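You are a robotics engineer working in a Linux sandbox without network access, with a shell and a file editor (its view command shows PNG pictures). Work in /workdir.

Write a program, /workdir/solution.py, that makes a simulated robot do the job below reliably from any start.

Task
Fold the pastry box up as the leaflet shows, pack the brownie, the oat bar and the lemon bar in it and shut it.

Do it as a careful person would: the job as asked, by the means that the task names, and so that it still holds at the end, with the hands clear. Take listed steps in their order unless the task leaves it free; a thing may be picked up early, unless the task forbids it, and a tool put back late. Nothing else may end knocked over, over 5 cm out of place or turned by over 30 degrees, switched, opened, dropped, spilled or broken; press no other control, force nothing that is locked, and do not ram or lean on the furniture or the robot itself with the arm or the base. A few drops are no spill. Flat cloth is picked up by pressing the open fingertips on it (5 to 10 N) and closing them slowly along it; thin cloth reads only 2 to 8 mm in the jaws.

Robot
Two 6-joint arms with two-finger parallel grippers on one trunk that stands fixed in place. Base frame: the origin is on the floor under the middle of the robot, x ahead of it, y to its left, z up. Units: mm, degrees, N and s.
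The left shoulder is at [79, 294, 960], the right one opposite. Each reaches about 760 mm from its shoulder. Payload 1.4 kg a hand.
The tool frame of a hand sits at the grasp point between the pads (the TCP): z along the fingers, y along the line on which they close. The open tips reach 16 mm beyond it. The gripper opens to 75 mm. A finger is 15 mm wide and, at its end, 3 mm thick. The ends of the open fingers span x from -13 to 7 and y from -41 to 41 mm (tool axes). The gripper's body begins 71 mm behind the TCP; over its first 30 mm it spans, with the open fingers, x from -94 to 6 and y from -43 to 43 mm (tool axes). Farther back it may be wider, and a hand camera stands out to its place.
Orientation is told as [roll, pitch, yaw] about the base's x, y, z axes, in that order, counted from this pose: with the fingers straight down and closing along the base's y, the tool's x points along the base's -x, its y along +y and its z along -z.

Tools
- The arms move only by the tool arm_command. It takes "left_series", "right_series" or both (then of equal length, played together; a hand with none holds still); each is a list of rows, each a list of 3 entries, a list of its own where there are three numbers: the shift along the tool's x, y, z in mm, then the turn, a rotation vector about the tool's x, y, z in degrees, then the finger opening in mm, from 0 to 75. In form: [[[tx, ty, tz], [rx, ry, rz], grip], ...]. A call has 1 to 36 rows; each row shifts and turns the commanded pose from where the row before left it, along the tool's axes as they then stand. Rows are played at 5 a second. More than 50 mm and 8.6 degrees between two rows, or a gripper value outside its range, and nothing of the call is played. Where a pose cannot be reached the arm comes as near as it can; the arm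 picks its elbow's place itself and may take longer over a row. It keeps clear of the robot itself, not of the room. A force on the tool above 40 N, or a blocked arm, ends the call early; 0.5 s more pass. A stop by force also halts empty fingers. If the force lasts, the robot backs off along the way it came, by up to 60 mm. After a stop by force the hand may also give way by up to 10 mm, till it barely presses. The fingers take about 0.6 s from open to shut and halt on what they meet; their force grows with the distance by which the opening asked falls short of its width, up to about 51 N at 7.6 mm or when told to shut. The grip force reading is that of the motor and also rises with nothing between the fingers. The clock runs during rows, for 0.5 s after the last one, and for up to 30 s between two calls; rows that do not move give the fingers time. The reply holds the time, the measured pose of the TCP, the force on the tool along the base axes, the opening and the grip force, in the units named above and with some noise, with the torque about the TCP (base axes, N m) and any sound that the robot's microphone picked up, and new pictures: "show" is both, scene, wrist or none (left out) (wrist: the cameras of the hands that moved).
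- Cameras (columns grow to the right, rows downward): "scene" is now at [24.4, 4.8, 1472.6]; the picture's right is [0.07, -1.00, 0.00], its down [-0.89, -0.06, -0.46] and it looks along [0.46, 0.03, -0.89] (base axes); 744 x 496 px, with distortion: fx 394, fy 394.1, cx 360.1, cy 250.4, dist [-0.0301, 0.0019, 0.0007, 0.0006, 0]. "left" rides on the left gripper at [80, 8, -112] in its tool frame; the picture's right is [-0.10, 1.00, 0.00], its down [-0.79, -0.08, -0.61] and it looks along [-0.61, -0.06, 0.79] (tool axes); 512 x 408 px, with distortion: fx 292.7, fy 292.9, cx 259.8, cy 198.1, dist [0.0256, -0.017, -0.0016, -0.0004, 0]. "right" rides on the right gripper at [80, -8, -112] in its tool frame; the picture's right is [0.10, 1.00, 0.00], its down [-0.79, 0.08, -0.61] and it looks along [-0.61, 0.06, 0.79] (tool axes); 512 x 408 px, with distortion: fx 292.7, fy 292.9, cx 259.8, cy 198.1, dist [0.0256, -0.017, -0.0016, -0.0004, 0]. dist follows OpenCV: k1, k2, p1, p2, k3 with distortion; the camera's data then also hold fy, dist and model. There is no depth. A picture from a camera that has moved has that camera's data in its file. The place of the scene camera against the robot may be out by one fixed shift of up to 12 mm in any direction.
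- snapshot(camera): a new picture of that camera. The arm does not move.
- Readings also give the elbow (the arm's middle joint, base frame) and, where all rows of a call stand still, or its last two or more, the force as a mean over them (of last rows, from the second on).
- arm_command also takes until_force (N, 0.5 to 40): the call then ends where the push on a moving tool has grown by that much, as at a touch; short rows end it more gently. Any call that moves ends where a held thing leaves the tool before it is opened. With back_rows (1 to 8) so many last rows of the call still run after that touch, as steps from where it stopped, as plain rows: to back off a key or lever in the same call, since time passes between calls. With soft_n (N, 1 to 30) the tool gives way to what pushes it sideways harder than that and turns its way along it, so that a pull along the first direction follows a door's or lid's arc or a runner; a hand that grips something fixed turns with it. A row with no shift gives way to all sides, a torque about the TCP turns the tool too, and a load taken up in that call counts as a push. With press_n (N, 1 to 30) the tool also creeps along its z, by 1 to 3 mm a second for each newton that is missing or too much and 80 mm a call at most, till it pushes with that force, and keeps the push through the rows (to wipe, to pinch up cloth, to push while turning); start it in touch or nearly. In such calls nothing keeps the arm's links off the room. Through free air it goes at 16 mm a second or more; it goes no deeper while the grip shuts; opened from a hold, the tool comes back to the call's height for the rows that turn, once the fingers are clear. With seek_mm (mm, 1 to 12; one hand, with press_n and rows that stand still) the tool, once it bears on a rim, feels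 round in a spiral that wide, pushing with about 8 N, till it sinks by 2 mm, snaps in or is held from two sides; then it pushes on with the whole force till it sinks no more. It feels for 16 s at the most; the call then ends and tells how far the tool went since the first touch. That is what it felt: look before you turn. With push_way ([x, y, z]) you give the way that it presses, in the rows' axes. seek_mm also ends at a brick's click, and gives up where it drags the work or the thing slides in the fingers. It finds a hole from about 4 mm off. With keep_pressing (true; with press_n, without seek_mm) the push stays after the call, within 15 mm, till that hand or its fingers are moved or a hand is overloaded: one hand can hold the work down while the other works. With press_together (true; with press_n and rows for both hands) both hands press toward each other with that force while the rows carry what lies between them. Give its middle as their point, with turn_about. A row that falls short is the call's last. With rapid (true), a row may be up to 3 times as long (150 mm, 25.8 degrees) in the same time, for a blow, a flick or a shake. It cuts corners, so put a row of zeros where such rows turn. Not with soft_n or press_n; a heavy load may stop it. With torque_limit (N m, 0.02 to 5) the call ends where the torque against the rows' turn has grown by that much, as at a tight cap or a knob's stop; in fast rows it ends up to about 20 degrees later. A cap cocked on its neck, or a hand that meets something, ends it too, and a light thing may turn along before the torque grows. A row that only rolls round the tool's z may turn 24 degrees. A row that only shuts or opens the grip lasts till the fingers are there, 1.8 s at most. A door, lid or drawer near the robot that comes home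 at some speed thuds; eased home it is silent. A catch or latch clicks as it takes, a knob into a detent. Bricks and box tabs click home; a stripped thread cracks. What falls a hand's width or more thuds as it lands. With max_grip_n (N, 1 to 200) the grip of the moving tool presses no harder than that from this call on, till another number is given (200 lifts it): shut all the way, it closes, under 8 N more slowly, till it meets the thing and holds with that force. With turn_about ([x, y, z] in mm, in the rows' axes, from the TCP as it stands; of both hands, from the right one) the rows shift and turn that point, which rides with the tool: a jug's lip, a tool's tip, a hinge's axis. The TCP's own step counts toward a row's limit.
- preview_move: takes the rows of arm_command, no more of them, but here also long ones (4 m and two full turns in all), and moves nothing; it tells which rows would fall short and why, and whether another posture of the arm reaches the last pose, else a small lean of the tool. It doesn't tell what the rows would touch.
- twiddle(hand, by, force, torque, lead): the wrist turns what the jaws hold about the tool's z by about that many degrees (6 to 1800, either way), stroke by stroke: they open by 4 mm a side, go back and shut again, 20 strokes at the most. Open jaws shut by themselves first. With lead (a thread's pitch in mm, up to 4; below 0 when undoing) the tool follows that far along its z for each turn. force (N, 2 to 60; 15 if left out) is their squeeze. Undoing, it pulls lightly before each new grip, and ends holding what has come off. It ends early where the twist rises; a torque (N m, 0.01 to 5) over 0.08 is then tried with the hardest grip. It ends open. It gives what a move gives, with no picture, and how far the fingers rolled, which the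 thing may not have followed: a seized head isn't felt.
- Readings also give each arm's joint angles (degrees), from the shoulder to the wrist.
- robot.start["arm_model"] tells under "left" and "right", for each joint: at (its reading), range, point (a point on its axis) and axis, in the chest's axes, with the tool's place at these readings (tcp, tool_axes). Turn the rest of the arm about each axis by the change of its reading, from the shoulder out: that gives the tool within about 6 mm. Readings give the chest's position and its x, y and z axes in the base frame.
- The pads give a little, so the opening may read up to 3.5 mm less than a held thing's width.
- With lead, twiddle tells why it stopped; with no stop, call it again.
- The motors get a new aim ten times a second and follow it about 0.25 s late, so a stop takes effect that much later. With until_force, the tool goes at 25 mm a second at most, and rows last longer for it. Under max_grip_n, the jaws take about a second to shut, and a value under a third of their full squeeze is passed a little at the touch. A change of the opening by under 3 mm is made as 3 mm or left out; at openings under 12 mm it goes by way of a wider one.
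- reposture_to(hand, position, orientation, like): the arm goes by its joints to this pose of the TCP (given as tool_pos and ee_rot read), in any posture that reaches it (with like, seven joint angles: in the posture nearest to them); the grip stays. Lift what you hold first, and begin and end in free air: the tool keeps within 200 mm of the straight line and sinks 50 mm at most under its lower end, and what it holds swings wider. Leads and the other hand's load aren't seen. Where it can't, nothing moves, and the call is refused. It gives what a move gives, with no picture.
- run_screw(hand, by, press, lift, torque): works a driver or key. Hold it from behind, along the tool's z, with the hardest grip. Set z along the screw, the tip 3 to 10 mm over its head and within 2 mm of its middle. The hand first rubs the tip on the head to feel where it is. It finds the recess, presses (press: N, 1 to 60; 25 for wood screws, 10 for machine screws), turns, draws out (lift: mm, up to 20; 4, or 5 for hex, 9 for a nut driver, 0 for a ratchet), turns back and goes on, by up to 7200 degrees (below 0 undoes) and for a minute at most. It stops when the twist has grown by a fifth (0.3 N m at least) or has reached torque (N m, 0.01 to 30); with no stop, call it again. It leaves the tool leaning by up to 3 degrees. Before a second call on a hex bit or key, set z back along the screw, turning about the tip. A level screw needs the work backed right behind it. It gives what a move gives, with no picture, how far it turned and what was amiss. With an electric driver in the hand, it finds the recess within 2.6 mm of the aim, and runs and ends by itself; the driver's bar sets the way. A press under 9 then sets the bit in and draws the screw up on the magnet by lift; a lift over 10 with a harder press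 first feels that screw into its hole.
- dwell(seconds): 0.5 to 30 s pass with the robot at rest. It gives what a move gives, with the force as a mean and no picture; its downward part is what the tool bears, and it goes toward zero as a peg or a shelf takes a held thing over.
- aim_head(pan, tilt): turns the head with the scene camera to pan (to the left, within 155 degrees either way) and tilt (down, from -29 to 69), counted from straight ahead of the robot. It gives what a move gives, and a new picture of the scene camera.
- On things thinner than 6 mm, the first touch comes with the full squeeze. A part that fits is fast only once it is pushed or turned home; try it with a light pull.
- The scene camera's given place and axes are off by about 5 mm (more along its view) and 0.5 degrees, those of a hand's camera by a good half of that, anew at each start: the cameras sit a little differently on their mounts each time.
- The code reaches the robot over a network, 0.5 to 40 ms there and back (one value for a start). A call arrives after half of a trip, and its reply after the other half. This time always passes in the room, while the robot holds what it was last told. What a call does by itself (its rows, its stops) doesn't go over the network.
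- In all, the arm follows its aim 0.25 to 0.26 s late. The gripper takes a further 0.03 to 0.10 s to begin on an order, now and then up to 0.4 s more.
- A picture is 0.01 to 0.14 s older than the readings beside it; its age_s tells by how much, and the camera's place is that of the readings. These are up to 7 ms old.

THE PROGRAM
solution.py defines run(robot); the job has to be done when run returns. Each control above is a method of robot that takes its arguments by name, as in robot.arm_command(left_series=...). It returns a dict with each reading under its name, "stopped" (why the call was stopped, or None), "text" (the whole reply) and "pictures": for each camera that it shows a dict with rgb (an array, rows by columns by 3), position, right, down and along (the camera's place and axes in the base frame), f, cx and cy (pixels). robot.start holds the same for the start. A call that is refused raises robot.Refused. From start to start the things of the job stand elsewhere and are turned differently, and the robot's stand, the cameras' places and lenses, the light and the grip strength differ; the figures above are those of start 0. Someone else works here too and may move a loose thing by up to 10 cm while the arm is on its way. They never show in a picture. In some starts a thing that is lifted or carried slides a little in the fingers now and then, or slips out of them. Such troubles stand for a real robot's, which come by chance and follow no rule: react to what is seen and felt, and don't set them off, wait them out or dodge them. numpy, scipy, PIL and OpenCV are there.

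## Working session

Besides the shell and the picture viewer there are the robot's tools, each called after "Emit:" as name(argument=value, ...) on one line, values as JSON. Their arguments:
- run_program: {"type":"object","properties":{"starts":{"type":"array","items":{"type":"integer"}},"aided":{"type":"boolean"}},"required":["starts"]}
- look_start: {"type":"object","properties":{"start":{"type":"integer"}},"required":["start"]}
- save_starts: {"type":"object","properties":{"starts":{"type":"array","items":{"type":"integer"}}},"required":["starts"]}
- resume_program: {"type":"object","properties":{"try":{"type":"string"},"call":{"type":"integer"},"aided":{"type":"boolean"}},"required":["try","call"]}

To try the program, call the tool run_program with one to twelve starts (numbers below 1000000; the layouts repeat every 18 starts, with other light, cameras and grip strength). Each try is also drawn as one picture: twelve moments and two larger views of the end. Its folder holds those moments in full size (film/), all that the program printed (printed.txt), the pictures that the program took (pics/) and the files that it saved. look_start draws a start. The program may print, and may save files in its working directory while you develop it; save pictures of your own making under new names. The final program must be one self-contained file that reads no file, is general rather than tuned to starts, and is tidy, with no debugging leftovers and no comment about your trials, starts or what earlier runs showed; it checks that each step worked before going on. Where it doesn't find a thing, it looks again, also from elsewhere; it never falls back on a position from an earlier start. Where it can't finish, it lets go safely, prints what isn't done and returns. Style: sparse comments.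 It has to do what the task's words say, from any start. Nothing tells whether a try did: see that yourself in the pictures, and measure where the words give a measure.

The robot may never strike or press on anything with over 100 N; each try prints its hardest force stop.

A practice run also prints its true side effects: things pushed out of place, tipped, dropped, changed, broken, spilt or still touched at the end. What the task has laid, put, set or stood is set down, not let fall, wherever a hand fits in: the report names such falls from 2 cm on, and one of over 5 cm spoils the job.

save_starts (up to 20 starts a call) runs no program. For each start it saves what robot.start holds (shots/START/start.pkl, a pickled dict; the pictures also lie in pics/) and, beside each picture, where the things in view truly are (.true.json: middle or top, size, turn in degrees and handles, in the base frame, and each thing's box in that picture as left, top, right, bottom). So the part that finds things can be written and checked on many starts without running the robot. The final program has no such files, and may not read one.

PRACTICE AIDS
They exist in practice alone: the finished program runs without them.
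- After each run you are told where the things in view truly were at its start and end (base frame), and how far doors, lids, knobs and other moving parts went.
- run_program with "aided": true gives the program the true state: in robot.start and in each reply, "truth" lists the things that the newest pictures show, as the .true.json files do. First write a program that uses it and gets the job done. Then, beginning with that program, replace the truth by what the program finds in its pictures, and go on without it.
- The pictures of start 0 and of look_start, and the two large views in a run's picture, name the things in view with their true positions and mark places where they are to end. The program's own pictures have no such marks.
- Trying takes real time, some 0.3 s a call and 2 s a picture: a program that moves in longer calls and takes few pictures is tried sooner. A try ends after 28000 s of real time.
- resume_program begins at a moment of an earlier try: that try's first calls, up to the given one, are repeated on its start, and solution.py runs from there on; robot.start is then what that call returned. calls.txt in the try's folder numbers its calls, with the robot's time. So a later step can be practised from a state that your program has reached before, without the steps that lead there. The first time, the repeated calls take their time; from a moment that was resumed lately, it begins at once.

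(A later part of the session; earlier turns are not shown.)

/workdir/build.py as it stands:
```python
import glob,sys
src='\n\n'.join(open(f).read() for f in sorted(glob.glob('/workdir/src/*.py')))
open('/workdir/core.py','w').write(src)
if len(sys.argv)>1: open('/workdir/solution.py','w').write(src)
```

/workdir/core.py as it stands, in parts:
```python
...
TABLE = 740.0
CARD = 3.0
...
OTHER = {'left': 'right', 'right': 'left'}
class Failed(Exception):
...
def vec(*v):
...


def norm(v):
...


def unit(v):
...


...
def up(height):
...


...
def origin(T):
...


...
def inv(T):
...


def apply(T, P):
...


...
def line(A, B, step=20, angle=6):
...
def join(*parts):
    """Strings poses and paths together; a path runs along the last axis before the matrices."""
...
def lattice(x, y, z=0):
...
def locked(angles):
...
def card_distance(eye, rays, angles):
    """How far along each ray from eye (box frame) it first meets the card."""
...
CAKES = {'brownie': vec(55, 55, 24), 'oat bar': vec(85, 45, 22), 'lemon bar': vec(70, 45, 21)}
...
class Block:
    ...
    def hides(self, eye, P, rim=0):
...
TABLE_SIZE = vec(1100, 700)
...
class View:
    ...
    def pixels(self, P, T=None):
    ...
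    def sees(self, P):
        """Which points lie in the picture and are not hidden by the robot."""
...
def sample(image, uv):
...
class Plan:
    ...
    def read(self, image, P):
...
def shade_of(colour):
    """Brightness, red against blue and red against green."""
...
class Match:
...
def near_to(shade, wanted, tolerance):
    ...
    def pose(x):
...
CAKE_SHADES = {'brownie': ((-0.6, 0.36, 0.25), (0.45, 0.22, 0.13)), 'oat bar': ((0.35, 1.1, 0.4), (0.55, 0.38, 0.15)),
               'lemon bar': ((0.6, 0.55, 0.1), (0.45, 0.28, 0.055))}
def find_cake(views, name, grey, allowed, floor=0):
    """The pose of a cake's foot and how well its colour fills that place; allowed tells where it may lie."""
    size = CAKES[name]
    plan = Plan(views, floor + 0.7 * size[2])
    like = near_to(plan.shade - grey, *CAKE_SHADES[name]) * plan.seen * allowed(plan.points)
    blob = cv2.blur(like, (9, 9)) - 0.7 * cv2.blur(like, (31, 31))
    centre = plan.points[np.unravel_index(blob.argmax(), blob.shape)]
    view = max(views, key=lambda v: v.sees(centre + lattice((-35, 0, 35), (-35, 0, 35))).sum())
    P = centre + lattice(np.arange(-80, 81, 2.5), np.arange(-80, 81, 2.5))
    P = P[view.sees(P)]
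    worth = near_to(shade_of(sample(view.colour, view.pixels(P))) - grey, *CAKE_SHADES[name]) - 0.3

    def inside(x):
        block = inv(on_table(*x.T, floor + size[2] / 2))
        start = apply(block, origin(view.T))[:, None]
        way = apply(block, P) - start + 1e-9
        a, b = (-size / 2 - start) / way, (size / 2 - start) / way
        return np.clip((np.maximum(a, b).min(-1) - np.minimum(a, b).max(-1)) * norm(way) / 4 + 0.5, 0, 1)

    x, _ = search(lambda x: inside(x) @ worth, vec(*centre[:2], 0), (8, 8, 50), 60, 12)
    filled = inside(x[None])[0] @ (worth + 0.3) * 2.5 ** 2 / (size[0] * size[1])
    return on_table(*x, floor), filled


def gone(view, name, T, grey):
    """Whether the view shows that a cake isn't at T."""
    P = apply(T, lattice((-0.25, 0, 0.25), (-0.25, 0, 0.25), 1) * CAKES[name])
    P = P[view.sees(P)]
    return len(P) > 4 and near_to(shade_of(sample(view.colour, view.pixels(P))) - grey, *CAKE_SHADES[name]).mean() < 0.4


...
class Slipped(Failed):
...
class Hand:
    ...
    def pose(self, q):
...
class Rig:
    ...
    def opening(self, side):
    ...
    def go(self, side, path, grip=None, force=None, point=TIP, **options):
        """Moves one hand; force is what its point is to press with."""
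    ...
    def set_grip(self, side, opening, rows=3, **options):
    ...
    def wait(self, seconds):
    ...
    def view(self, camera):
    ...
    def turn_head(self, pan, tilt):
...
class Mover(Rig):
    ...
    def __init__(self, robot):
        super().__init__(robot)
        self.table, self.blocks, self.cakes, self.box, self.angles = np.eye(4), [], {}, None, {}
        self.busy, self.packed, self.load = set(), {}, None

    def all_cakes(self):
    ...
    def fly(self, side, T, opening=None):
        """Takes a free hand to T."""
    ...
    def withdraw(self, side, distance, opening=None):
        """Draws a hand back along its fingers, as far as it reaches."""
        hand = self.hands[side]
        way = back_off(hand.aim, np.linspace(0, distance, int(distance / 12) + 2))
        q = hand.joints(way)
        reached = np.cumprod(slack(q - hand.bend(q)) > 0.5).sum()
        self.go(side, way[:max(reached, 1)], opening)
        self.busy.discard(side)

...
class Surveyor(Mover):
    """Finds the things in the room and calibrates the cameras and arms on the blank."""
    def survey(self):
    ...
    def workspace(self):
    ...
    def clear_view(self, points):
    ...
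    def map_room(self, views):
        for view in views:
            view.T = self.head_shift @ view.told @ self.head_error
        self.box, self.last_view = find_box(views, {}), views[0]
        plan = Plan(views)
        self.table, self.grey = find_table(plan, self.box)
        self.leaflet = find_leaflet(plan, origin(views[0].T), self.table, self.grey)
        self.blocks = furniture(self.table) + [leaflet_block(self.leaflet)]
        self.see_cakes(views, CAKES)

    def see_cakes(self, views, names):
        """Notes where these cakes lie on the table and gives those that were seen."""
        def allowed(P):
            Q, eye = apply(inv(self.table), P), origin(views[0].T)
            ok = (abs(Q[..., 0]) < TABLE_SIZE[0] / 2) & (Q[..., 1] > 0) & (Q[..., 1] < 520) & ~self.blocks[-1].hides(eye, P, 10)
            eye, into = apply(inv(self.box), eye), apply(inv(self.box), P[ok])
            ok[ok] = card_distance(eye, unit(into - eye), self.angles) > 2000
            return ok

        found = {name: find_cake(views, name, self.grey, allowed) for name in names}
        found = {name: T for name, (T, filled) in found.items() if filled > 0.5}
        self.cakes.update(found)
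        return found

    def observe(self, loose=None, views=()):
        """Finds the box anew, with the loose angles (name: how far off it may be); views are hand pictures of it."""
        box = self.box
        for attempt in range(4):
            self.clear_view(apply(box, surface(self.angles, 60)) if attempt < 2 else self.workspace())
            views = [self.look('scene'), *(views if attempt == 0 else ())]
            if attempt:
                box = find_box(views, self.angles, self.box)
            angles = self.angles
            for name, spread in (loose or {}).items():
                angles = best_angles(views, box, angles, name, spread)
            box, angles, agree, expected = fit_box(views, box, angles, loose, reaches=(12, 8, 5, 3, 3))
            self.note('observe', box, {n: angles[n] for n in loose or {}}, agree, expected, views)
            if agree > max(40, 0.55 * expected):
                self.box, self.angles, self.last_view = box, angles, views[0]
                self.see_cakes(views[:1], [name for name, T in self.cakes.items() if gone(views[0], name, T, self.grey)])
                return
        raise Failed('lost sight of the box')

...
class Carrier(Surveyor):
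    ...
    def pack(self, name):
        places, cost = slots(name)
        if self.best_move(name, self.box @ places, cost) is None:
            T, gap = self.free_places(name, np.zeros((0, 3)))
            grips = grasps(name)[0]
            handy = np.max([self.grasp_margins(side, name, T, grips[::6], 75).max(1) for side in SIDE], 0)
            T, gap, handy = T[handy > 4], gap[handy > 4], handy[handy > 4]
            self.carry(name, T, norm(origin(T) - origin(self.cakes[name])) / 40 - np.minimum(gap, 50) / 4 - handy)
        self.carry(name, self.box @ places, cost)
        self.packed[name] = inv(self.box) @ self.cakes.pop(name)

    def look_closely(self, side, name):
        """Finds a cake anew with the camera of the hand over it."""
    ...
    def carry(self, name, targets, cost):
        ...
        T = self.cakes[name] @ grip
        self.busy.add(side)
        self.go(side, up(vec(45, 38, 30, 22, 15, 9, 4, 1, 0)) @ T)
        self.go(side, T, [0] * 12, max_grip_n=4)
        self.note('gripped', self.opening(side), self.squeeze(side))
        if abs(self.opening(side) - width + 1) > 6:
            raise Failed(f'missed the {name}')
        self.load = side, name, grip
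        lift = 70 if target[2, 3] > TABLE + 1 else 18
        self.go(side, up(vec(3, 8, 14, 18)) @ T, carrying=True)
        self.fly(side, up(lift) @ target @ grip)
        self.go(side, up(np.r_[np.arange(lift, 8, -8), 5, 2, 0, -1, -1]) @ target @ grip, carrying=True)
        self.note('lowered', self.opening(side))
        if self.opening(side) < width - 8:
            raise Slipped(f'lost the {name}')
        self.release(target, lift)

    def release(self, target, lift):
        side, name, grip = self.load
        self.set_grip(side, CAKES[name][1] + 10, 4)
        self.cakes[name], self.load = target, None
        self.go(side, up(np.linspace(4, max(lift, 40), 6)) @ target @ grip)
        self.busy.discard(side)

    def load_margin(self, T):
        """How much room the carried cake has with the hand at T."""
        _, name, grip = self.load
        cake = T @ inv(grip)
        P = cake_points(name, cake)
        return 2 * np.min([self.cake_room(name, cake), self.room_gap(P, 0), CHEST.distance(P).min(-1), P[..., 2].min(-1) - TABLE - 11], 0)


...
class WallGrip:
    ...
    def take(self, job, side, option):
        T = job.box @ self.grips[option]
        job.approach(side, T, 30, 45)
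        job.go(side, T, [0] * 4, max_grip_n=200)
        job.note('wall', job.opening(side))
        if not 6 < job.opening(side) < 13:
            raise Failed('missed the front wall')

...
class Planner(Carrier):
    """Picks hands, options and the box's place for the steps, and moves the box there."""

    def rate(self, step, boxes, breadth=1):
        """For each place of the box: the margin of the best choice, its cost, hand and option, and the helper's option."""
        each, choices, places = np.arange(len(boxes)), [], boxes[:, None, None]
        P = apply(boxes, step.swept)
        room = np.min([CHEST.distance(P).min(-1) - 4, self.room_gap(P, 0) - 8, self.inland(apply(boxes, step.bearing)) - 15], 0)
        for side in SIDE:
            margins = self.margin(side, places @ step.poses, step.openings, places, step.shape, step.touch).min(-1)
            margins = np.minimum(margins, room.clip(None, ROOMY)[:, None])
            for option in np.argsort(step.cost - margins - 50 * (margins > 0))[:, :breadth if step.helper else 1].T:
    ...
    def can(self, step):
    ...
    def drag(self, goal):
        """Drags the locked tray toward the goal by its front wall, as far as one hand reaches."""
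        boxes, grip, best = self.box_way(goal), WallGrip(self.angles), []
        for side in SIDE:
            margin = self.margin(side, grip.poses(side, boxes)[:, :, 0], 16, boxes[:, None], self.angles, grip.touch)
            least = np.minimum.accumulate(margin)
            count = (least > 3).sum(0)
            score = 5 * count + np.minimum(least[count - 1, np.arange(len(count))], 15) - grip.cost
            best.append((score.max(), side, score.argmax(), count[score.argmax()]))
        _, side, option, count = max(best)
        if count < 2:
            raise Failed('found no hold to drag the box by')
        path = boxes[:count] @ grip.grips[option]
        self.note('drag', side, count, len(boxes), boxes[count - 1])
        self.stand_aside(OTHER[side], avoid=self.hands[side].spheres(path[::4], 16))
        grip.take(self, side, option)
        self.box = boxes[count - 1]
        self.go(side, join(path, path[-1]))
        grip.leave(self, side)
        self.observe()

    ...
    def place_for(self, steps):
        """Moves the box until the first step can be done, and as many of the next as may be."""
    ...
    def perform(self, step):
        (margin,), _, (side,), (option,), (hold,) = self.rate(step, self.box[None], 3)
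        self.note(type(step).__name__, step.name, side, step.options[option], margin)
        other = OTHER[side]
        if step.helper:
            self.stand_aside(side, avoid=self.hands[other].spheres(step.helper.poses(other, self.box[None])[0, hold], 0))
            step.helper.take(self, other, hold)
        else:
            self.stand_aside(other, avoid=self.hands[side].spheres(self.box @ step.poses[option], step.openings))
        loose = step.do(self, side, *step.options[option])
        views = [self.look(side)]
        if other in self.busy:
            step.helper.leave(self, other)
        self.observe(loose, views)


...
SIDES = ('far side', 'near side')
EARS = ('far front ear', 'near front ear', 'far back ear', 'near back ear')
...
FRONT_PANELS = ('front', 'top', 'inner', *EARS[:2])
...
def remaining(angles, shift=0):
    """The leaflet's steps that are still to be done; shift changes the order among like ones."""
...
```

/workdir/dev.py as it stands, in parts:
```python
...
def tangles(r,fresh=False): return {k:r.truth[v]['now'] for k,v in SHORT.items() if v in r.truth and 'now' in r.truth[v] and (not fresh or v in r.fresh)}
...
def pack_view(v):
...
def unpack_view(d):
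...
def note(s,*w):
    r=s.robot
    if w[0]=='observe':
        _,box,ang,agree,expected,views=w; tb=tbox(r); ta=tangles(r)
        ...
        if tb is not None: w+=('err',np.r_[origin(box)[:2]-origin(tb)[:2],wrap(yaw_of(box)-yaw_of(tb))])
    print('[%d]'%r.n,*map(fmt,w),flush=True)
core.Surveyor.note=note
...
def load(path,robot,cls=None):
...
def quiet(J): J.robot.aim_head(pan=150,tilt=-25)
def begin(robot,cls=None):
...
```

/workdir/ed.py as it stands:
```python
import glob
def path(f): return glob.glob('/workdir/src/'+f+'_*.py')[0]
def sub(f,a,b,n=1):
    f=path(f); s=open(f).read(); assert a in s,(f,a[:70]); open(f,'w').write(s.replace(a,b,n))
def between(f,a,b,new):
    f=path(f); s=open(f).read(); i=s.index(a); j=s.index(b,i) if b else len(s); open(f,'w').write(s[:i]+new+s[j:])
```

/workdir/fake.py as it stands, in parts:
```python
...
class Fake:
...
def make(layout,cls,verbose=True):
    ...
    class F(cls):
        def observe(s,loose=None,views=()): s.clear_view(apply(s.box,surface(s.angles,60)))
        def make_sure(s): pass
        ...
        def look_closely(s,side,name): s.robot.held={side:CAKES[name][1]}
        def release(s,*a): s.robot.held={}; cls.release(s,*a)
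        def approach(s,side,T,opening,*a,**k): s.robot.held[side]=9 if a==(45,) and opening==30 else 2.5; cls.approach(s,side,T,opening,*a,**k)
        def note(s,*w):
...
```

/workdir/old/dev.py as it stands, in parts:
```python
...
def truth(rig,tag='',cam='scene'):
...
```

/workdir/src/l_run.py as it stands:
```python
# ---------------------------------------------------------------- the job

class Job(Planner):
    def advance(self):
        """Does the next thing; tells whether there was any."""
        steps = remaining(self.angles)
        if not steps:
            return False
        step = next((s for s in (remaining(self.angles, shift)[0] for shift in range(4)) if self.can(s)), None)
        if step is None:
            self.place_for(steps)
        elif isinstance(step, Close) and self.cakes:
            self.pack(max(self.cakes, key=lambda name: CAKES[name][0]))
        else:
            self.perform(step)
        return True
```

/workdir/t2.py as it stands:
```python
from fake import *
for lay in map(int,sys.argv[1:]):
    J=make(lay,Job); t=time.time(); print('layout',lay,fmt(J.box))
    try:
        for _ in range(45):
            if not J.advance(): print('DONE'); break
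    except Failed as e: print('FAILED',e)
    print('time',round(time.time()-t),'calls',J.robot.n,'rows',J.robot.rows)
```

```bash
cd /workdir && grep -n "busy" src/*.py | cut -c1-140 && cat > e1.py <<'EOF'
from ed import *
import re,glob
for f in glob.glob('src/*.py'):
    s=open(f).read()
    s=re.sub(r'\.busy\.add\(side\)',r'.busy[side] = None',s); s=s.replace('.busy.discard(side)','.busy.pop(side, None)')
    open(f,'w').write(s)
sub('f','self.busy, self.packed, self.load = set(), {}, None','''self.packed, self.load = {}, None
        self.busy = {}  # hands at work, each with the pose that it has to go back to before it lets go, if any''')
sub('i','''        job.go(side, T, [0] * 4, max_grip_n=200)
        job.note('wall\'''','''        job.go(side, T, [0] * 4, max_grip_n=200)
        job.busy[side] = T
        job.note('wall\'''')
sub('i','''        self.box = boxes[count - 1]
        self.go(side, join(path, path[-1]))''','''        self.box, self.busy[side] = boxes[count - 1], None
        self.go(side, join(path, path[-1]))''')
sub('i','''        other = OTHER[side]
        if step.helper:''','''        other, self.doubted = OTHER[side], step.touch
        if step.helper:''')
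sub('i','''        self.observe(loose, views)''','''        self.observe(loose, views)
        self.doubted = ()''')
sub('i','''and moves the box there."""
''','''and moves the box there."""
    doubted = ()
''')
between('g','    def see_cakes','    def observe','''    def card_on_ray(self, view, P):
        """How far beyond each point the view's ray through it meets the card."""
        eye, P = apply(inv(self.box), origin(view.T)), apply(inv(self.box), P)
        return card_distance(eye, unit(P - eye), self.angles) - norm(P - eye)

    def missing(self):
        return [name for name in CAKES if name not in self.cakes and name not in self.packed]

    def see_cakes(self, views):
        """Forgets the cakes that the first view shows to be gone, and looks for all that are missing."""
        def on_top(P):
            Q = apply(inv(self.table), P)
            ok = (abs(Q[..., 0]) < TABLE_SIZE[0] / 2) & (Q[..., 1] > 0) & (Q[..., 1] < 520)
            ok &= ~self.blocks[-1].hides(origin(views[0].T), P, 10)
            ok[ok] = np.isinf(self.card_on_ray(views[0], P[ok]))
            return ok

        def in_tray(P):
            return (abs(apply(inv(self.box), P)[..., :2]) < 85).all(-1)

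        for name, T in self.all_cakes().items():
            P = apply(T, lattice((-0.25, 0, 0.25), (-0.25, 0, 0.25), 1) * CAKES[name])
            P = P[views[0].sees(P) & (self.card_on_ray(views[0], P) > 0) & (self.card_on_ray(views[0], P - 15 * Z) > 0)]
            if len(P) > 4 and likeness(views[0], P, name, self.grey).mean() < 0.4:
                self.note('gone', name)
                (self.cakes if name in self.cakes else self.packed).pop(name)
        for name in self.missing():
            T, filled = find_cake(views, name, self.grey, on_top)
            if filled > 0.5:
                self.cakes[name] = T
            elif locked(self.angles):
                T, filled = find_cake(views[:1], name, self.grey, in_tray, CARD)
                if filled > 0.4 and in_tray(origin(T)):
                    self.packed[name] = inv(self.box) @ T
            self.note('cake', name, T, filled)

    def seek_cakes(self):
        """Looks round for cakes that are missing."""
        for pan in (0, 35, -35):
            if self.missing():
                self.clear_view(self.workspace())
                self.see_cakes([self.turn_head(pan, 58)])
        self.turn_head(0, 58)
        if self.missing():
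            raise Failed(f'cannot find the {self.missing()[0]}')

''')
sub('g','''        self.see_cakes(views, CAKES)''','''        self.cakes = {}
        self.see_cakes(views)''')
sub('g','''                self.see_cakes(views[:1], [name for name, T in self.cakes.items() if gone(views[0], name, T, self.grey)])''','''                self.see_cakes(views[:1])''')
between('e','def gone(',None,'''def likeness(view, P, name, grey):
    return near_to(shade_of(sample(view.colour, view.pixels(P))) - grey, *CAKE_SHADES[name])
''')
sub('e','near_to(shade_of(sample(view.colour, view.pixels(P))) - grey, *CAKE_SHADES[name]) - 0.3','likeness(view, P, name, grey) - 0.3')
sub('h','''        self.packed[name] = inv(self.box) @ self.cakes.pop(name)
''','''        self.packed[name] = inv(self.box) @ self.cakes.pop(name)
        self.observe()
''')
between('h','''        lift = 70 if''','''    def load_margin''','''        self.go(side, up(vec(3, 8, 14, 18)) @ T, carrying=True)
        self.set_down(target)

    def set_down(self, target):
        side, name, grip = self.load
        lift = 70 if target[2, 3] > TABLE + 1 else 18
        self.fly(side, up(lift) @ target @ grip)
        self.go(side, up(np.r_[np.arange(lift, 8, -8), 5, 2, 0, -1, -1]) @ target @ grip, carrying=True)
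        self.note('lowered', self.opening(side))
        if not self.holds_cake():
            raise Slipped(f'lost the {name}')
        self.set_grip(side, CAKES[name][1] + 10, 4)
        self.cakes[name], self.load = target, None
        self.go(side, up(np.linspace(4, max(lift, 40), 6)) @ target @ grip)
        self.busy.pop(side)

    def holds_cake(self):
        side, name, _ = self.load
        return self.opening(side) > CAKES[name][1] - 8

''')
open('src/l_run.py','w').write('''# ---------------------------------------------------------------- the job

class Job(Planner):
    def advance(self):
        """Does the next thing; tells whether there was any."""
        steps = remaining(self.angles)
        if not steps:
            return False
        if self.missing():
            self.seek_cakes()
        step = next((s for s in (remaining(self.angles, shift)[0] for shift in range(4)) if self.can(s)), None)
        if step is None:
            self.place_for(steps)
        elif isinstance(step, Close) and self.cakes:
            self.pack(max(self.cakes, key=lambda name: CAKES[name][0]))
        else:
            self.perform(step)
        return True

    def unload(self):
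        """Puts a cake that is still in the hand back, or else down where it is."""
        side, name, grip = self.load
        self.wait(1)
        if self.holds_cake():
            with contextlib.suppress(Failed):
                return self.set_down(self.cakes[name])
        if self.holds_cake():
            height = origin(self.pose(side) @ inv(grip))[2] - TABLE
            with contextlib.suppress(Failed):
                self.go(side, up(-np.linspace(0, height, 20)) @ self.pose(side), until_force=8)
        self.load = None
        del self.cakes[name]

    def let_go(self):
        """Sets down what the hands hold and draws them out, the working hand before its helper."""
        if self.load:
            self.unload()
        for side, home in reversed(list(self.busy.items())):
            with contextlib.suppress(Failed):
                self.go(side, self.pose(side) if home is None else line(self.hands[side].aim, home, 6, 3))
            with contextlib.suppress(Failed):
                self.set_grip(side, self.opening(side) + 16)
                self.withdraw(side, 50)
        self.busy = {}
        self.angles = {**self.angles, 'tilt': 0}

    def recover(self):
        self.let_go()
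        fixed = FRONT_PANELS + SIDES + EARS if locked(self.angles) else ()
        self.observe({name: 12 for name in self.doubted if name not in fixed})
        self.doubted = ()

    def work(self):
        self.survey()
        troubles = 0
        for _ in range(90):
            try:
                if troubles % 1:
                    self.recover()
                    troubles += 0.5
                if not self.advance():
                    return
            except Failed as trouble:
                self.note('TROUBLE', trouble)
                troubles = int(troubles + 0.5) + 0.5
                if troubles > 12:
                    raise
        raise Failed('it takes too many attempts')


def run(robot):
    job = Job(robot)
    try:
        job.work()
    except (Failed, robot.Refused) as trouble:
        with contextlib.suppress(robot.Refused):
            job.let_go()
        undone = [step.name for step in remaining(job.angles)] + [name for name in CAKES if name not in job.packed]
        print(f'Gave up, as {trouble}. Not folded or packed:', ', '.join(undone))
''')
sub('l','''        troubles = 0
        for _ in range(90):
            try:
                if troubles % 1:
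                    self.recover()
                    troubles += 0.5
                if not self.advance():
                    return
            except Failed as trouble:
                self.note('TROUBLE', trouble)
                troubles = int(troubles + 0.5) + 0.5
                if troubles > 12:
                    raise
''','''        troubles, upset = 0, False
        for _ in range(90):
            try:
                if upset:
                    self.recover()
                upset = False
                if not self.advance():
                    return
            except Failed as trouble:
                self.note('TROUBLE', trouble)
                troubles, upset = troubles + 1, True
                if troubles > 12:
                    raise
''')
s=open('fake.py').read()
s=s.replace("        def release(s,*a): s.robot.held={}; cls.release(s,*a)\n","        def set_down(s,*a): cls.set_down(s,*a); s.robot.held={}\n")
open('fake.py','w').write(s)
EOF
python3 e1.py; python3 build.py; (timeout 560 python3 t2.py 15 > /tmp/o15.txt 2>&1 &  timeout 560 python3 t2.py 2 > /tmp/o2.txt 2>&1; wait); cat /tmp/o15.txt /tmp/o2.txt
```

```text
src/f_rig.py:205:        self.busy, self.packed, self.load = set(), {}, None
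src/f_rig.py:327:        self.busy.discard(side)
src/g_survey.py:89:            if side not in self.busy:
src/h_cakes.py:104:        self.busy.add(side)
src/h_cakes.py:125:        self.busy.discard(side)
src/i_plan.py:110:                    busy = self.hands[side].spheres(boxes[live, None] @ step.poses[option[live]], step.openings)
src/i_plan.py:111:                    gap, hold[live] = self.rate_helper(OTHER[side], step.helper, boxes[live], busy)
src/i_plan.py:117:    def rate_helper(self, side, helper, boxes, busy):
src/i_plan.py:118:        """For each box, the margin of the helper's best option while the other arm takes up the busy spheres, and that op
src/i_plan.py:123:        for k in range(busy.shape[1]):
src/i_plan.py:124:            margin[i, j] = np.minimum(margin[i, j], arm_gap(S[:, min(k, S.shape[1] - 1)], busy[i, k]) - ARMS_APART)
src/i_plan.py:256:        self.busy.add(side)
src/i_plan.py:289:        if other in self.busy:
src/j_tray.py:225:        job.busy.add(side)
src/j_tray.py:248:        job.busy.discard(side)
layout 15 (379.0 -87.0 0 y9.0)
  Pinch far side right [ 0. -1. 58.] 25.0
  Fold far side right [0. 1. 0.] 25.0
  place 3 15 12.3 13 (380.9 15.4 0 y43.7)
  slide 36 (380.9 15.4 0 y43.7) 15.0
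  Pinch near side left [-30.   1.  48.] 22.3
  Pinch near side left [-30.   1.  48.] 22.3
  Fold near side left [-30.   1. -24.] 12.3
  Pinch inner right [20.  1. 58.] 25.0
  Ear near front ear right [  1.   0. 142.   0.] 25.0
  Ear far back ear left [ -1.   0. 130.   0.] 25.0
  Ear near back ear left [  1. -12. 110.  14.] 7.0
  Ear near back ear left [ -1.   0. 142.  14.] 9.4
  place 6 9 15.0 4 (372.8 -74.3 0 y12.8)
  slide 32 (372.8 -74.3 0 y12.8) 15.0
  Ear far front ear right [  1.   0. 142.   0.] 25.0
  Lift front wall right [0. 1. 0.] 25.0
  Lock inner wall right [45.  1. 22.] 25.0
  Raise back wall left [ 0. -1.  0.] 15.0
  Wing near wing left [ 24.   0. 150.] 15.0
  Wing far wing left [ 12.   0. 140.] 25.0
  place 3 3 18.3 54 (420.7 -65.3 0 y-10.6)
  drag right 23 23 (420.7 -65.3 0 y-10.6)
  Flap flap left [-30.  -1. -24.   0.] 18.2
  Raise back wall left [  0.  -1. -12.] 24.8
  carry oat bar right (507.0 -350.0 0 y73.0) (381.0 -95.4 3 y-10.6)
  carry lemon bar right (574.0 -503.0 0 y-17.0) (387.9 -18.1 3 y-10.6)
  carry brownie right (605.0 -350.0 0 y143.0) (467.3 -36.3 3 y79.4)
  Close lid left [-40.  -1. -12.] 25.0
DONE
time 51 calls 371 rows 3696
layout 2 (286.0 210.0 0 y75.0)
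  Pinch far side left [30. -1. 58.] 13.2
  Fold far side left [30. -1.  0.] 6.0
  Pinch near side left [-30.   1.  58.] 5.0
  place 5 14 14.4 4 (354.4 210.8 0 y82.1)
  carry lemon bar left (585.0 156.0 0 y17.0) (707.1 133.2 0 y-16.0)
  slide 16 (354.4 210.8 0 y82.1) 11.5
  Fold near side left [  0.   1. -12.] 14.4
  Pinch inner left [-10.  -1.  58.] 20.7
  Ear far front ear left [ -1.   0. 110.   0.] 18.0
  Ear far front ear left [  1.   0. 142.   0.] 15.1
  Ear near front ear right [  1. -24. 130.   0.] 20.6
  Ear far back ear left [ -1.  12. 130.   0.] 20.7
  place 1 9 25.0 87 (423.1 217.6 0 y49.3)
  slide 13 (381.9 213.5 0 y69.0) 2.6
  slide 19 (423.1 217.6 0 y49.3) 7.3
  Ear near back ear right [ -1. -24.  90.  14.] 25.0
  place 3 9 11.0 2 (343.4 92.0 0 y20.2)
FAILED cannot reach the brownie
time 59 calls 205 rows 2035
```

```bash
cd /workdir && cat >> dev.py <<'EOF'
_adv=core.Job.advance
def advance(s):
    if hasattr(s.robot,'truth'):
        r,rd=s.robot,s.reading; s.robot=None; s.reading={k:v for k,v in rd.items() if k!='pictures'}; d=dict(s.__dict__); d['last_view']=pack_view(s.last_view)
        d['hands']={k:copy.copy(h) for k,h in s.hands.items()}
        for h in d['hands'].values(): h.tips=[]
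        pickle.dump((r.n,d,r.truth),open('ck%04d.pkl'%r.n,'wb')); s.robot,s.reading=r,rd
        ta=tangles(r); bad={k:'%.0f/%.0f'%(s.angles.get(k,0),v) for k,v in ta.items() if abs(s.angles.get(k,0)-v)>9}
        if bad: print('  off:',bad)
    return _adv(s)
core.Job.advance=advance
def resume(path,robot):
    J=load(path,robot)
    if isinstance(J.last_view,dict): J.last_view=unpack_view(J.last_view)
    return J
def go(robot,path=None,stop=4):
    J=resume(path,robot) if path else begin(robot)
    if path: J.survey=lambda:None
    count=[0]
    def note2(*w):
        note(J,*w)
        if w[0]=='TROUBLE':
            count[0]+=1
            if count[0]>=stop: raise SystemError('enough')
    core.Surveyor.note=lambda s,*w:note2(*w)
    if path:
        del J.survey; core.Surveyor.survey=lambda s:None
    try: J.work(); print('ALL DONE')
    except (Failed,SystemError) as e: print('GAVE UP',e)
    print('final',{k:round(v) for k,v in tangles(J.robot).items()}); quiet(J)
EOF
python3 - <<'EOF'
s=open('/workdir/dev.py').read()
s=s.replace("    print('[%d]'%r.n,*map(fmt,w),flush=True)","""    if w[0]=='close':
        pickle.dump(dict(view=pack_view(w[-1]),name=w[1],near=s.cakes[w[1]],found=w[2],truth=r.truth.get(w[1])),open('close_%04d.pkl'%r.n,'wb')); w=w[:-1]
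    if w[0] in ('close','cake') and w[1] in r.truth: t=r.truth[w[1]]; w+=('true',np.array(t['centre'][:2]),t['yaw'])
    if w[0]=='sure' and w[1]<1.5 and w[3]>0.8*w[4]: return
    if w[0]=='calibrated': w=w[:-1]
    print('[%d]'%r.n,*map(fmt,w),flush=True)""")
open('/workdir/dev.py','w').write(s)
EOF
cat > solution.py <<'EOF'
import sys; sys.path.insert(0,'/workdir')
from dev import *
def run(robot): go(robot)
EOF
```

```text
(no output)
```

Emit:
run_program(starts=[15], aided=true)

```text
start 15: the program ran to its end; ended at 856 s after 378 calls; force stops 0; side effects: none; picture: runs/078_start15/film.png
truly, at the start (base frame, mm): pastry box middle [379.0, -87.0, 741.0], turned 9.0 degrees; brownie middle [605.0, -350.0, 752.0], turned 143.0 degrees; pastry box inside top [378.0, -85.0, 743.0], turned 9.0 degrees; oat bar middle [507.0, -350.0, 751.0], turned 73.0 degrees; lemon bar middle [574.0, -503.0, 750.0], turned -17.0 degrees; pastry box left back ear middle [242.0, 17.0, 741.0], turned to 0.0 degrees (shut 90.0, open 0.0); pastry box back wall middle [360.0, 36.0, 741.0], turned to -0.0 degrees (shut 90.0, open 0.0); pastry box left side middle [261.0, -104.0, 741.0], turned to -0.0 degrees (shut 90.0, open 0.0); pastry box left lid wing middle [234.0, 141.0, 741.0], turned to 0.0 degrees (shut 90.0, open 0.0); pastry box lid middle [342.0, 154.0, 741.0], turned to 0.0 degrees (shut 90.0, open 0.0); pastry box right back ear middle [478.0, 53.0, 741.0], turned to 0.0 degrees (shut 90.0, open 0.0); pastry box inner wall middle [406.0, -270.0, 741.0], turned to -0.0 degrees (shut 90.0, open 0.0); pastry box left front ear middle [279.0, -226.0, 741.0], turned to -0.0 degrees (shut 90.0, open 0.0); pastry box right side middle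 [496.0, -69.0, 741.0], turned to 0.0 degrees (shut 90.0, open 0.0); pastry box wall top middle [402.0, -240.0, 741.0], turned to -0.0 degrees (shut 90.0, open 0.0); pastry box front wall middle [397.0, -209.0, 741.0], turned to -0.0 degrees (shut 90.0, open 0.0)
truly, at the end (base frame, mm): pastry box middle [377.0, -64.0, 742.0], turned 16.0 degrees; brownie middle [605.0, -350.0, 752.0], turned 143.0 degrees; pastry box inside top [376.0, -62.0, 743.0], turned 16.0 degrees; oat bar middle [507.0, -350.0, 751.0], turned 73.0 degrees; pastry box inner wall middle [425.0, -235.0, 760.0], turned to 42.2 degrees (shut 90.0, open 0.0); pastry box wall top middle [419.0, -213.0, 742.0], turned to 0.7 degrees (shut 90.0, open 0.0); pastry box front wall middle [410.0, -183.0, 742.0], turned to 0.0 degrees (shut 90.0, open 0.0); pastry box left front ear middle [336.0, -176.0, 775.0], turned to 82.9 degrees (shut 90.0, open 0.0); pastry box right front ear middle [467.0, -139.0, 773.0], turned to 83.0 degrees (shut 90.0, open 0.0); pastry box left side middle [282.0, -90.0, 768.0], turned to 76.7 degrees (shut 90.0, open 0.0); pastry box right side middle [468.0, -38.0, 769.0], turned to 82.5 degrees (shut 90.0, open 0.0); pastry box lid middle [311.0, 171.0, 741.0], turned to -0.0 degrees (shut 90.0, open 0.0); pastry box right lid wing middle [415.0, 203.0, 742.0], turned to 0.9 degrees (shut 90.0, open 0.0); pastry box lid flap middle [280.0, 281.0, 742.0], turned to 0.0 degrees (shut 90.0, open 0.0); pastry box left lid wing middle [205.0, 145.0, 741.0], turned to -0.0 degrees (shut 90.0, open 0.0); pastry box right back ear middle [414.0, 48.0, 773.0], turned to 82.8 degrees (shut 90.0, open 0.0)
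truly, parts that move: pastry box left back ear turns from 90 (shut) to 0 (open) degrees: 0 at the start, -17.3 to 126.1 on the way, 73.9 at the end; pastry box back wall turns from 90 (shut) to 0 (open) degrees: -0 at the start, -8.3 to 4.3 on the way, 0 at the end; pastry box left side turns from 90 (shut) to 0 (open) degrees: -0 at the start, -0 to 142.5 on the way, 76.7 at the end; pastry box left lid wing turns from 90 (shut) to 0 (open) degrees: 0 at the start, -0.1 to 0 on the way, -0 at the end; pastry box lid turns from 90 (shut) to 0 (open) degrees: 0 at the start, -6.5 to 5.1 on the way, -0 at the end; pastry box right back ear turns from 90 (shut) to 0 (open) degrees: 0 at the start, -8.6 to 141.5 on the way, 82.8 at the end; pastry box inner wall turns from 90 (shut) to 0 (open) degrees: -0 at the start, -0.1 to 83.1 on the way, 42.2 at the end; pastry box left front ear turns from 90 (shut) to 0 (open) degrees: -0 at the start, -17.4 to 141.6 on the way, 82.9 at the end
20.  1. 58.] 25.0
[237] pinched 46.0 True 48.1
[244] observe (374.3 55.1 0 y39.2) 339/391 inner 36>36 (33) err [-6.7 -0.9  0.2]
[244] Ear near front ear right [  1.   0. 142.   0.] 25.0
[251] clamped 2.0
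[253] turned 2.0
[262] observe (375.9 55.4 0 y39.4) 401/438 near front ear 83>83 (83) err [-4.1 -0.6  0.4]
[262] Ear far back ear left [ -1.   0. 142.   0.] 25.0
[269] clamped 2.0
[271] turned 2.0
[278] observe (374.3 55.2 0 y39.3) 279/384 far back ear 83>83 (83) err [-5.7 -0.8  0.3]
[278] Ear near back ear left [  1. -12. 110.   0.] 4.3
[286] clamped 2.0
[288] turned 2.0
[297] observe (374.3 55.1 0 y39.3) 324/414 near back ear 62>58 (64) err [-5.7  0.1  0.3]
  off: {'near side': '92/83'}
[297] Ear near back ear left [ -1.   0. 130.   0.] 7.8
[304] clamped 2.9
[306] turned 3.4
[315] observe (374.9 55.7 0 y39.4) 394/469 near back ear 75>75 (74) err [-5.1 -0.3  0.4]
  off: {'near side': '92/77'}
[315] place 6 9 15.0 2 (372.8 -74.3 0 y12.8)
[315] slide 35 (372.8 -74.3 0 y12.8) 15.0
[328] observe (368.8 -49.0 0 y18.3) 305/364 err [-6.2 -0.   0.3]
[328] slide 8 (372.8 -74.3 0 y12.8) 15.0
[341] observe (371.0 -62.2 0 y15.4) 319/392 err [-6.  -0.2 -0.6]
  off: {'near side': '92/77'}
[341] Ear far front ear right [  1.   0. 142.   0.] 25.0
[348] clamped 2.0
[350] turned 2.0
[358] observe (371.4 -62.5 0 y15.3) 370/441 far front ear 83>83 (83) err [-5.6 -0.5 -0.7]
  off: {'near side': '92/77'}
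[358] Lift front wall right [0. 1. 0.] 25.0
[366] squeezed 16.3
[366] TROUBLE the inner did not stand up
  [367] stopped stopped in row 1 (right hand): the held thing left the tool; the commanded pose is now the measured one
  [368] stopped stopped in row 1 (right hand): the held thing left the tool; the commanded pose is now the measured one
[376] observe (371.4 -63.4 0 y15.7) 278/371 front 0>-3 (0) top 0>8 (1) inner 15>15 (42) far front ear 83>80 (83) near front ear 83>83 (83) err [-5.6  0.6 -0.3]
  off: {'inner': '15/42', 'near side': '92/77'}
[376] place 0 9 25.0 2179 (371.4 -63.4 0 y15.7)
[376] TROUBLE found no place to fold the inner
[377] observe (371.3 -63.4 0 y15.7) 283/371 err [-5.7  0.6 -0.3]
  off: {'inner': '15/42', 'near side': '92/77'}
[377] place 0 9 25.0 2179 (371.3 -63.4 0 y15.7)
[377] TROUBLE found no place to fold the inner
GAVE UP enough
final {'front': 0, 'top': 1, 'inner': 42, 'back': 0, 'lid': 0, 'flap': 0, 'near side': 77, 'near front ear': 83, 'near back ear': 74, 'near wing': 0, 'far side': 82, 'far front ear': 83, 'far back ear': 83, 'far wing': 1}
```

```bash
cd /workdir && head -c 4500 runs/078_start15/printed.txt; ls runs/078_start15 | tr '\n' ' '
```

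```text
[4] cake brownie (613.9 -353.7 0 y-30.4) 0.9 true [ 605. -350.] 143.0
[4] cake oat bar (517.7 -354.4 0 y60.0) 0.9 true [ 507. -350.] 73.0
[4] cake lemon bar (589.6 -513.2 0 y-18.6) 0.9 true [ 574. -503.] -17.0
[6] cake brownie (609.0 -350.0 0 y-33.8) 0.8 true [ 605. -350.] 143.0
[6] cake oat bar (512.8 -350.2 0 y59.0) 0.9 true [ 507. -350.] 73.0
[6] cake lemon bar (585.8 -508.0 0 y-18.3) 0.9 true [ 574. -503.] -17.0
[16] observe (383.3 -84.5 0 y8.5) 270/389 err [ 4.3  2.5 -0.5]
[16] calibrated left 4 5 0.7
[26] observe (383.2 -84.5 0 y8.5) 226/346 err [ 4.2  2.5 -0.5]
[26] calibrated right 4 4 0.5
[27] cake brownie (598.9 -351.7 0 y56.8) 0.8 true [ 605. -350.] 143.0
[27] cake oat bar (502.0 -352.4 0 y59.2) 0.9 true [ 507. -350.] 73.0
[27] cake lemon bar (574.9 -510.6 0 y-18.5) 0.9 true [ 574. -503.] -17.0
[27] Pinch far side right [30.  1. 58.] 25.0
  [41] stopped stopped in row 7 (right hand): the held thing left the tool; the commanded pose is now the measured one
[42] pinched 39.0 False 47.3
  [46] HELD right 2.9 2.4 q [10.5 12.6 98.6 67.7 91.   3. ] dq [-0.6  2.5 -2.5  2.2 -0.6 -0.9] tip [ 342.5 -248.6  928. ] chest 0 182.0 F [-1.2, -0.9, 0.6]
  [47] RESYNC right
[48] observe (367.8 -86.4 0 y7.6) 328/433 far side 15>11 (12) err [-5.2 -0.4 -0.4]
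[48] Pinch far side right [30.  1. 58.] 25.0
[67] pinched 56.0 True 49.5
[73] observe (369.0 -86.4 0 y7.5) 256/354 far side 35>35 (38) err [-6.  -0.4 -0.5]
[73] Fold far side right [0. 1. 0.] 25.0
  [78] stopped stopped in row 20 (right hand): the held thing left the tool; the commanded pose is now the measured one
[79] squeezed 2.9
[81] clamped 2.0
[89] observe (356.6 -79.4 0 y6.7) 333/454 far side 84>84 (82) err [-5.4 -0.4 -0.3]
[89] place 6 15 11.9 3 (360.5 63.3 0 y44.8)
[89] slide 43 (360.5 63.3 0 y44.8) 15.0
[102] observe (365.5 54.5 0 y45.2) 31/239 err [-7.5 24.5  9.2]
[103] observe (367.9 29.7 0 y35.9) 219/243 err [-5.1 -0.3 -0.1]
[103] slide 11 (360.5 63.3 0 y44.8) 15.0
  [107] HELD right 5.1 0.7 q [21.2 49.8 79.  50.  90.9  3. ] dq [-0.1  0.7 -0.   0.  -0.3 -0.1] tip [ 442.4 -152.4  766.2] chest 35 172.0 F [2.4, 1.7, -0.9]
  [108] RESYNC right
[116] observe (366.9 40.2 0 y39.0) 218/240 err [-5.1  0.2  0. ]
[116] slide 8 (360.5 63.3 0 y44.8) 15.0
[128] observe (365.6 44.1 0 y40.0) 216/237 err [-5.4  0.1  0. ]
[128] Pinch near side left [-30.   1.  58.] 15.6
  [143] stopped stopped in row 4 (left hand): the held thing left the tool; the commanded pose is now the measured one
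[144] pinched 39.0 False 45.6
  [148] HELD left 5.0 1.6 q [20.1 11.9 99.3 67.4 90.   0.8] dq [ 0.5 -0.5  1.5 -2.2  0.9 -0.2] tip [327.9 201.5 928.5] chest 1 166.0 F [-2.4, 0.6, -1.6]
  [149] RESYNC left
[150] observe (369.2 48.1 0 y41.1) 304/336 near side 15>15 (12) err [-5.8  0.1  0.1]
[150] Pinch near side left [-30.   1.  58.] 19.4
[168] pinched 52.0 True 50.3
[175] observe (367.9 47.5 0 y41.2) 304/343 near side 35>35 (35) err [-6.1 -0.5  0.2]
[175] Fold near side left [-30.   1. -24.] 11.9
[177] sure 0.1 0.0 0 15
[177] TROUBLE the box has been moved
[179] observe (368.8 48.4 0 y41.5) 240/264 near side 35>33 (35) near front ear 0>-1 (0) near back ear 0>0 (0) err [-5.2  0.4  0.5]
[179] Fold near side left [-30.   1. -24.] 11.9
[181] sure 0.1 0.0 2 16
  [184] stopped stopped in row 20 (left hand): the held thing left the tool; the commanded pose is now the measured one
[185] squeezed 3.6
[187] clamped 2.0
  [194] HELD left 4.9 0.2 q [20.1 11.9 99.3 67.4 90.   0.8] dq [ 0.   0.1  0.9 -0.9 -0.   0.1] tip [327.9 201.5 928.5] chest 1 169.0 F [-0.6, 0.4, -0.6]
  [195] RESYNC left
[196] observe (377.3 51.9 0 y39.1) 375/456 near side 84>92 (84) err [-5.7 -1.1  0.1]
[196] Pinch inner right [20.  1. 58.] 25.0
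  [214] stopped stopped in row 4 (right hand): the held thing left the tool; the commanded pose is now the measured one
[215] pinched 51.0 False 45.1
  [219] HELD right 8.1 1.6 q [20.4 12.6 98.5 67.7 90.9  2.9] dq [-1.  -0.5  2.3 -2.  -1.4 -0.3] tip [ 329.6 -200.4  928.1] chest 0 169.0 F [-0.6, 0.9, -1.0]
  [220] RESYNC right
[221] observe (373.8 56.1 0 y39.1) 347/396 inner 23>21 (18) err [-6.2  0.1  0.1]
[221] Pinch inner right [20.  1. 58.] 25.0
[237] pinched 46.0 True 48.1
[244] observe (374.3 55.1 0 y39.2) 339/391 inner 36>36 (33) err [-6.7 -0.9  0.2]
[244] Ear near front ear right [  1.   0. 142.   0.] 25.0
[251] clamped 2.0
[253] turned 2.0
[262] observe (375.9 55.4 0 y39.4) 401/438 near front ear 83>83 (83) err [-4.1 -0.6  0.4]
[262] Ear far back ear left [ -1.   0. 142.   0.] 25.0
[269] clacalls.txt ck0027.pkl ck0048.pkl ck0073.pkl ck0089.pkl ck0128.pkl ck0150.pkl ck0175.pkl ck0179.pkl ck0196.pkl ck0221.pkl ck0244.pkl ck0262.pkl ck0278.pkl ck0297.pkl ck0315.pkl ck0341.pkl ck0358.pkl ck0376.pkl ck0377.pkl film film.png log.pkl obs_0016.pkl obs_0026.pkl obs_0048.pkl obs_0073.pkl obs_0089.pkl obs_0102.pkl obs_0103.pkl obs_0116.pkl obs_0128.pkl obs_0150.pkl obs_0175.pkl obs_0179.pkl obs_0196.pkl obs_0221.pkl obs_0244.pkl obs_0262.pkl obs_0278.pkl obs_0297.pkl obs_0315.pkl obs_0328.pkl obs_0341.pkl obs_0358.pkl obs_0376.pkl obs_0377.pkl pics printed.txt solution.py 
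```

```bash
cd /workdir && cat mont.py; ls runs/078_start15/pics | grep -v json | tr '\n' ' '; grep -n "def lift\|def front" -A32 old/w.py | head -80; ls old
```

```text
import sys,cv2,numpy as np
# usage: mont.py out cols scale files...   (hand pictures are turned upright with prefix r:)
out,cols,sc=sys.argv[1],int(sys.argv[2]),float(sys.argv[3]); ims=[]
for f in sys.argv[4:]:
    r=f.startswith('r:'); f=f[2:] if r else f
    im=cv2.imread(f)
    if r: im=im[::-1,::-1].copy()
    im=cv2.resize(im,None,fx=sc,fy=sc,interpolation=cv2.INTER_CUBIC if sc>1 else cv2.INTER_AREA)
    cv2.putText(im,f.split('/')[-1][:-4],(4,14),0,0.45,(0,255,255),1); ims.append(im)
H=max(i.shape[0] for i in ims);W=max(i.shape[1] for i in ims);n=-(-len(ims)//cols)
M=np.zeros((H*n,W*cols,3),np.uint8)
for k,i in enumerate(ims): M[k//cols*H:k//cols*H+i.shape[0],k%cols*W:k%cols*W+i.shape[1]]=i
cv2.imwrite(out,M)
000_left.png 000_right.png 000_scene.png 004_scene.png 005_scene.png 008_scene.png 011_left.png 013_left.png 016_left.png 019_left.png 021_scene.png 025_right.png 028_right.png 030_right.png 033_right.png 034_scene.png 035_scene.png 038_scene.png 060_right.png 063_scene.png 065_scene.png 092_right.png 093_scene.png 095_scene.png 109_right.png 111_scene.png 119_scene.png 126_scene.png 127_scene.png 135_scene.png 140_scene.png 147_scene.png 152_scene.png 155_scene.png 173_left.png 176_scene.png 178_scene.png 201_left.png 203_scene.png 205_scene.png 207_scene.png 209_scene.png 222_left.png 225_scene.png 228_scene.png 249_right.png 252_scene.png 254_scene.png 274_right.png 276_scene.png 281_scene.png 289_right.png 295_scene.png 300_scene.png 308_left.png 311_scene.png 317_scene.png 325_left.png 330_scene.png 335_scene.png 343_left.png 348_scene.png 355_scene.png 361_scene.png 368_scene.png 374_scene.png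 379_scene.png 387_right.png 391_scene.png 396_scene.png 409_scene.png 410_scene.png 411_scene.png 155:    def lift(s,c,want=27,A=0):
156-        for k in range(6):
157-            s.see(); side,lean=s.choose(c,False)
158-            A=s.pinch(side,c,A,min(lean,67-round(A)),rate=0.25 if A<10 else 0.5)
159-            if A>=want: return A
160-        raise Failed('lift')
161-    def squeeze(s,side,c,A0,P=12):
162-        w=min(71,c.reach*cosd(A0)+9); base=c.at(0,-1.5,1.5)
163-        s.fly(side,shifted(c.jaws(base,0,w),3*Z),w+3)
164-        s.go(side,[c.jaws(base,0,w)]*4,force=[-P*Z*k/3 for k in range(4)],point=c.inner(w))
165-        ws=list(np.linspace(w,3,int(w/3.2)))
166-        s.rig.play({side:[s.world(side,c.jaws(base,0,x),-P*Z,c.inner(x)) for x in ws+[3,3]]},{side:ws},max_grip_n=30)
167-        print('  squeeze',c.name,s.ang(side,c.name),'o',s.opening(side),end=' ')
168-    def fold(s,c,A0,top=152,hold=8,rho=15):
169-        s.see(); side,g=s.choose(c,True); s.squeeze(side,c,A0)
170-        s.go(side,[c.jaws(c.at(90,r,3),0,6) for r in (3,8,rho)]+[c.jaws(c.at(90,rho,3),0,6,g*k/6) for k in range(7)],6)
171-        face=lambda th: c.jaws(c.at(th,rho,1.5),th-90,3,g)
172-        s.go(side,[face(90)]*4,0,max_grip_n=200)
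173-        ths=np.linspace(90,top,16); s.go(side,[face(t) for t in ths],force=[-Z*(1+(t-90)/20) for t in ths]); s.rig.robot.dwell(seconds=hold)
174-        print('top',s.ang(side,c.name),'hand',math.degrees(math.acos(-s.where(side)[2,2])).__round__(1),end=' ')
175-        s.go(side,[face(t) for t in np.linspace(top,88,12)]); s.rig.set_grip(side,30); s.rise(side)
176-        A=s.ang(side,c.name); print('set',A); return A
177-    def spot(s,side,p,pitch=0,dyaw=0):
178-        P=apply(s.box,vec(p[0],p[1],3)); return inv(s.box)@tip_at(P,attitude(heading(side,P)+dyaw,pitch),toe if pitch else TIP)
179-    def slide(s,target,spots,N=8):
180-        T={side:s.spot(side,p) for side,p in spots.items()}
181-        for side in T:
182-            s.fly(side,shifted(T[side],3*Z),0); s.busy.add(side); s.go(side,[T[side]]*4,force=[-N*Z*k/3 for k in range(4)])
183-        n=max(4,int(max(np.linalg.norm(((target-s.box)@T[k])[:3,3]) for k in T)/3)); paths={}
184-        for side in T:
185-            way=unit(((target-s.box)@T[side])[:3,3]); home=s.box@T[side]
186-            paths[side]=[leaning(side,frame((blend(s.box,target,k/n)@T[side])[:3,3],home[:3,:3]),-N*Z+0.5*N*way) for k in range(n+1)]
187-            paths[side]+=[frame((target@T[side])[:3,3]+z*Z,home[:3,:3]) for z in (0,5)]
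--
244:    def front_paths(s,c,tilt=-25,rho=(26,34,42)):
245-        lift=[c.jaws(s.chain(c,t,90,35,1.5),0,3) for t in np.arange(0,90.1,4.5)]
246-        key=np.array([(-190,78,0,45),(-100,88,0,45),(-80,86,-12,58),(-66,78,-25,58),(-60,66,-25,48),(-59,56,-20,42.5),(-59,42,-8,40),(-59,25,0,39.5),(-59,9,0,39.5)],float)
247-        rows=np.vstack([np.linspace(a,b,n,endpoint=False) for a,b,n in zip(key,key[1:],(11,5,5,4,4,5,5,4))]+[key[-1:]])
248-        return lift,[c.jaws(vec(c.h[0],y,z),l,w) for y,z,l,w in rows],list(rows[:,3])
249:    def front(s):
250-        c=CR['inner wall']; s.see(); variants=[]; N=('front wall','wall top','inner wall')
251-        for flip in (1,-1):
252-            for along in (0,):
253-                lift,sweep,ws=s.front_paths(c.put(along,flip))
254-                path=[c.jaws(c.at(0,0),0,50),lift[-1],sweep[0],sweep[25],sweep[-1]]
255-                variants+=[((along,flip),side,path,[50,3,60,50,10],abs(along)/10) for side in SIDE]
256-        key,side,H=s.pair(variants,[(x,y) for x in (-45,0,45) for y in (20,40,60)]); c.put(*key); s.press(OTHER[side],H)
257-        lift,sweep,ws=s.front_paths(c)
258-        s.squeeze(side,c,now(s.rig,'inner wall')); s.go(side,[c.jaws(c.at(0,-1.5,1.5),0,3)]*4,0,max_grip_n=200); print(s.ang(side,*N),s.opening(side))
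259-        s.go(side,[c.jaws(c.at(90,r,3),0,6) for r in (3,8,15,25,35)],6); s.go(side,[lift[0]]*4,0,max_grip_n=200)
260-        push=lambda ths,F=4: np.array([F*(Y*sind(t)+Z*cosd(t))*min(1,t/20) for t in ths])
261-        s.go(side,lift,force=push(np.arange(0,90.1,4.5),2.5)); print('90:',s.ang(side,*N),'err',(s.where(side)-lift[-1])[:3,3])
262-        deep=lambda th,lean,r=1.5: c.jaws(s.chain(c,th,th,-6.5)+rot(c.a,lean)@(r*Z+1.5*Y),lean,3)
263-        s.go(side,[deep(90,0,r) for r in (41,41,41,30,20,10,4,1.5,1.5)],7,force=2*Y); s.go(side,[deep(90,0)]*4,0,force=2*Y)
264-        print('deep',s.ang(side,*N),'err',(s.where(side)-deep(90,0))[:3,3],s.opening(side))
265-        down=[deep(t,(90-t)/5) for t in np.arange(90,4,-5)]
266-        s.go(side,down[:9],force=-2*Y); print('half',s.ang(side,*N),s.opening(side))
267-        s.go(side,down[9:],force=-4*Z); s.rig.robot.dwell(seconds=5); print('down',s.ang(side,*N),'err',(s.where(side)-down[-1])[:3,3],s.opening(side))
268-        up=[deep(t,17) for t in np.arange(5,91,5)]
269-        s.go(side,up,force=push(np.arange(5,91,5),2.5)); s.rig.robot.dwell(seconds=4); print('up',s.ang(side,*N),'err',(s.where(side)-up[-1])[:3,3],s.opening(side))
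270-        s.go(side,[deep(t,(t-50)*0.4) for t in np.arange(90,49,-5)]); s.rig.set_grip(side,50); s.safe=140; s.rise(side); print('set',s.ang(side,*N)); saveJ('fw2',s); print(side,key)
271-        s.sweep(side,c)
272-    def sweep(s,side,c):
273-        N=('front wall','wall top','inner wall'); lift,sweep,ws=s.front_paths(c); s.safe=140
274-        s.fly(side,sweep[0],ws[0]); last=0
275-        fs=np.array([-Z*np.interp(i,(21,30,38,43),(0,6,8,3)) for i in range(len(sweep))])
276-        for n in (17,22,26,30,35,40,len(sweep)):
277-            s.go(side,sweep[last:n],ws[last:n],force=fs[last:n]); last=n
278-            print('  ',n,s.ang(side,*N),'err',(s.where(side)-sweep[n-1])[:3,3],'o',s.opening(side),round(ws[n-1],1),'g',s.squeeze_force(side),s.force(side))
279-        for w0,w1 in ((39.5,28),(28,18),(18,10),(10,3)):
280-            w=np.linspace(w0,w1,5); P=[c.jaws(vec(c.h[0],-98.4+max(x,9.5),9),0,max(x,9.5)) for x in w]; s.go(side,P,list(w))
281-            print('  ',w1,s.ang(side,*N),'err',(s.where(side)-P[-1])[:3,3],'o',s.opening(side),'g',s.squeeze_force(side),s.force(side))
ana1.py
ana2.py
ana3.py
ba.pkl
ba.py
blank.py
cam.py
ck
core.py
dev.py
dry.py
fitarm.py
handview.py
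kin.py
kin2.py
lib0.py
ops.py
ortho_all.py
phys.py
src
sv.py
t.py
w.py
```

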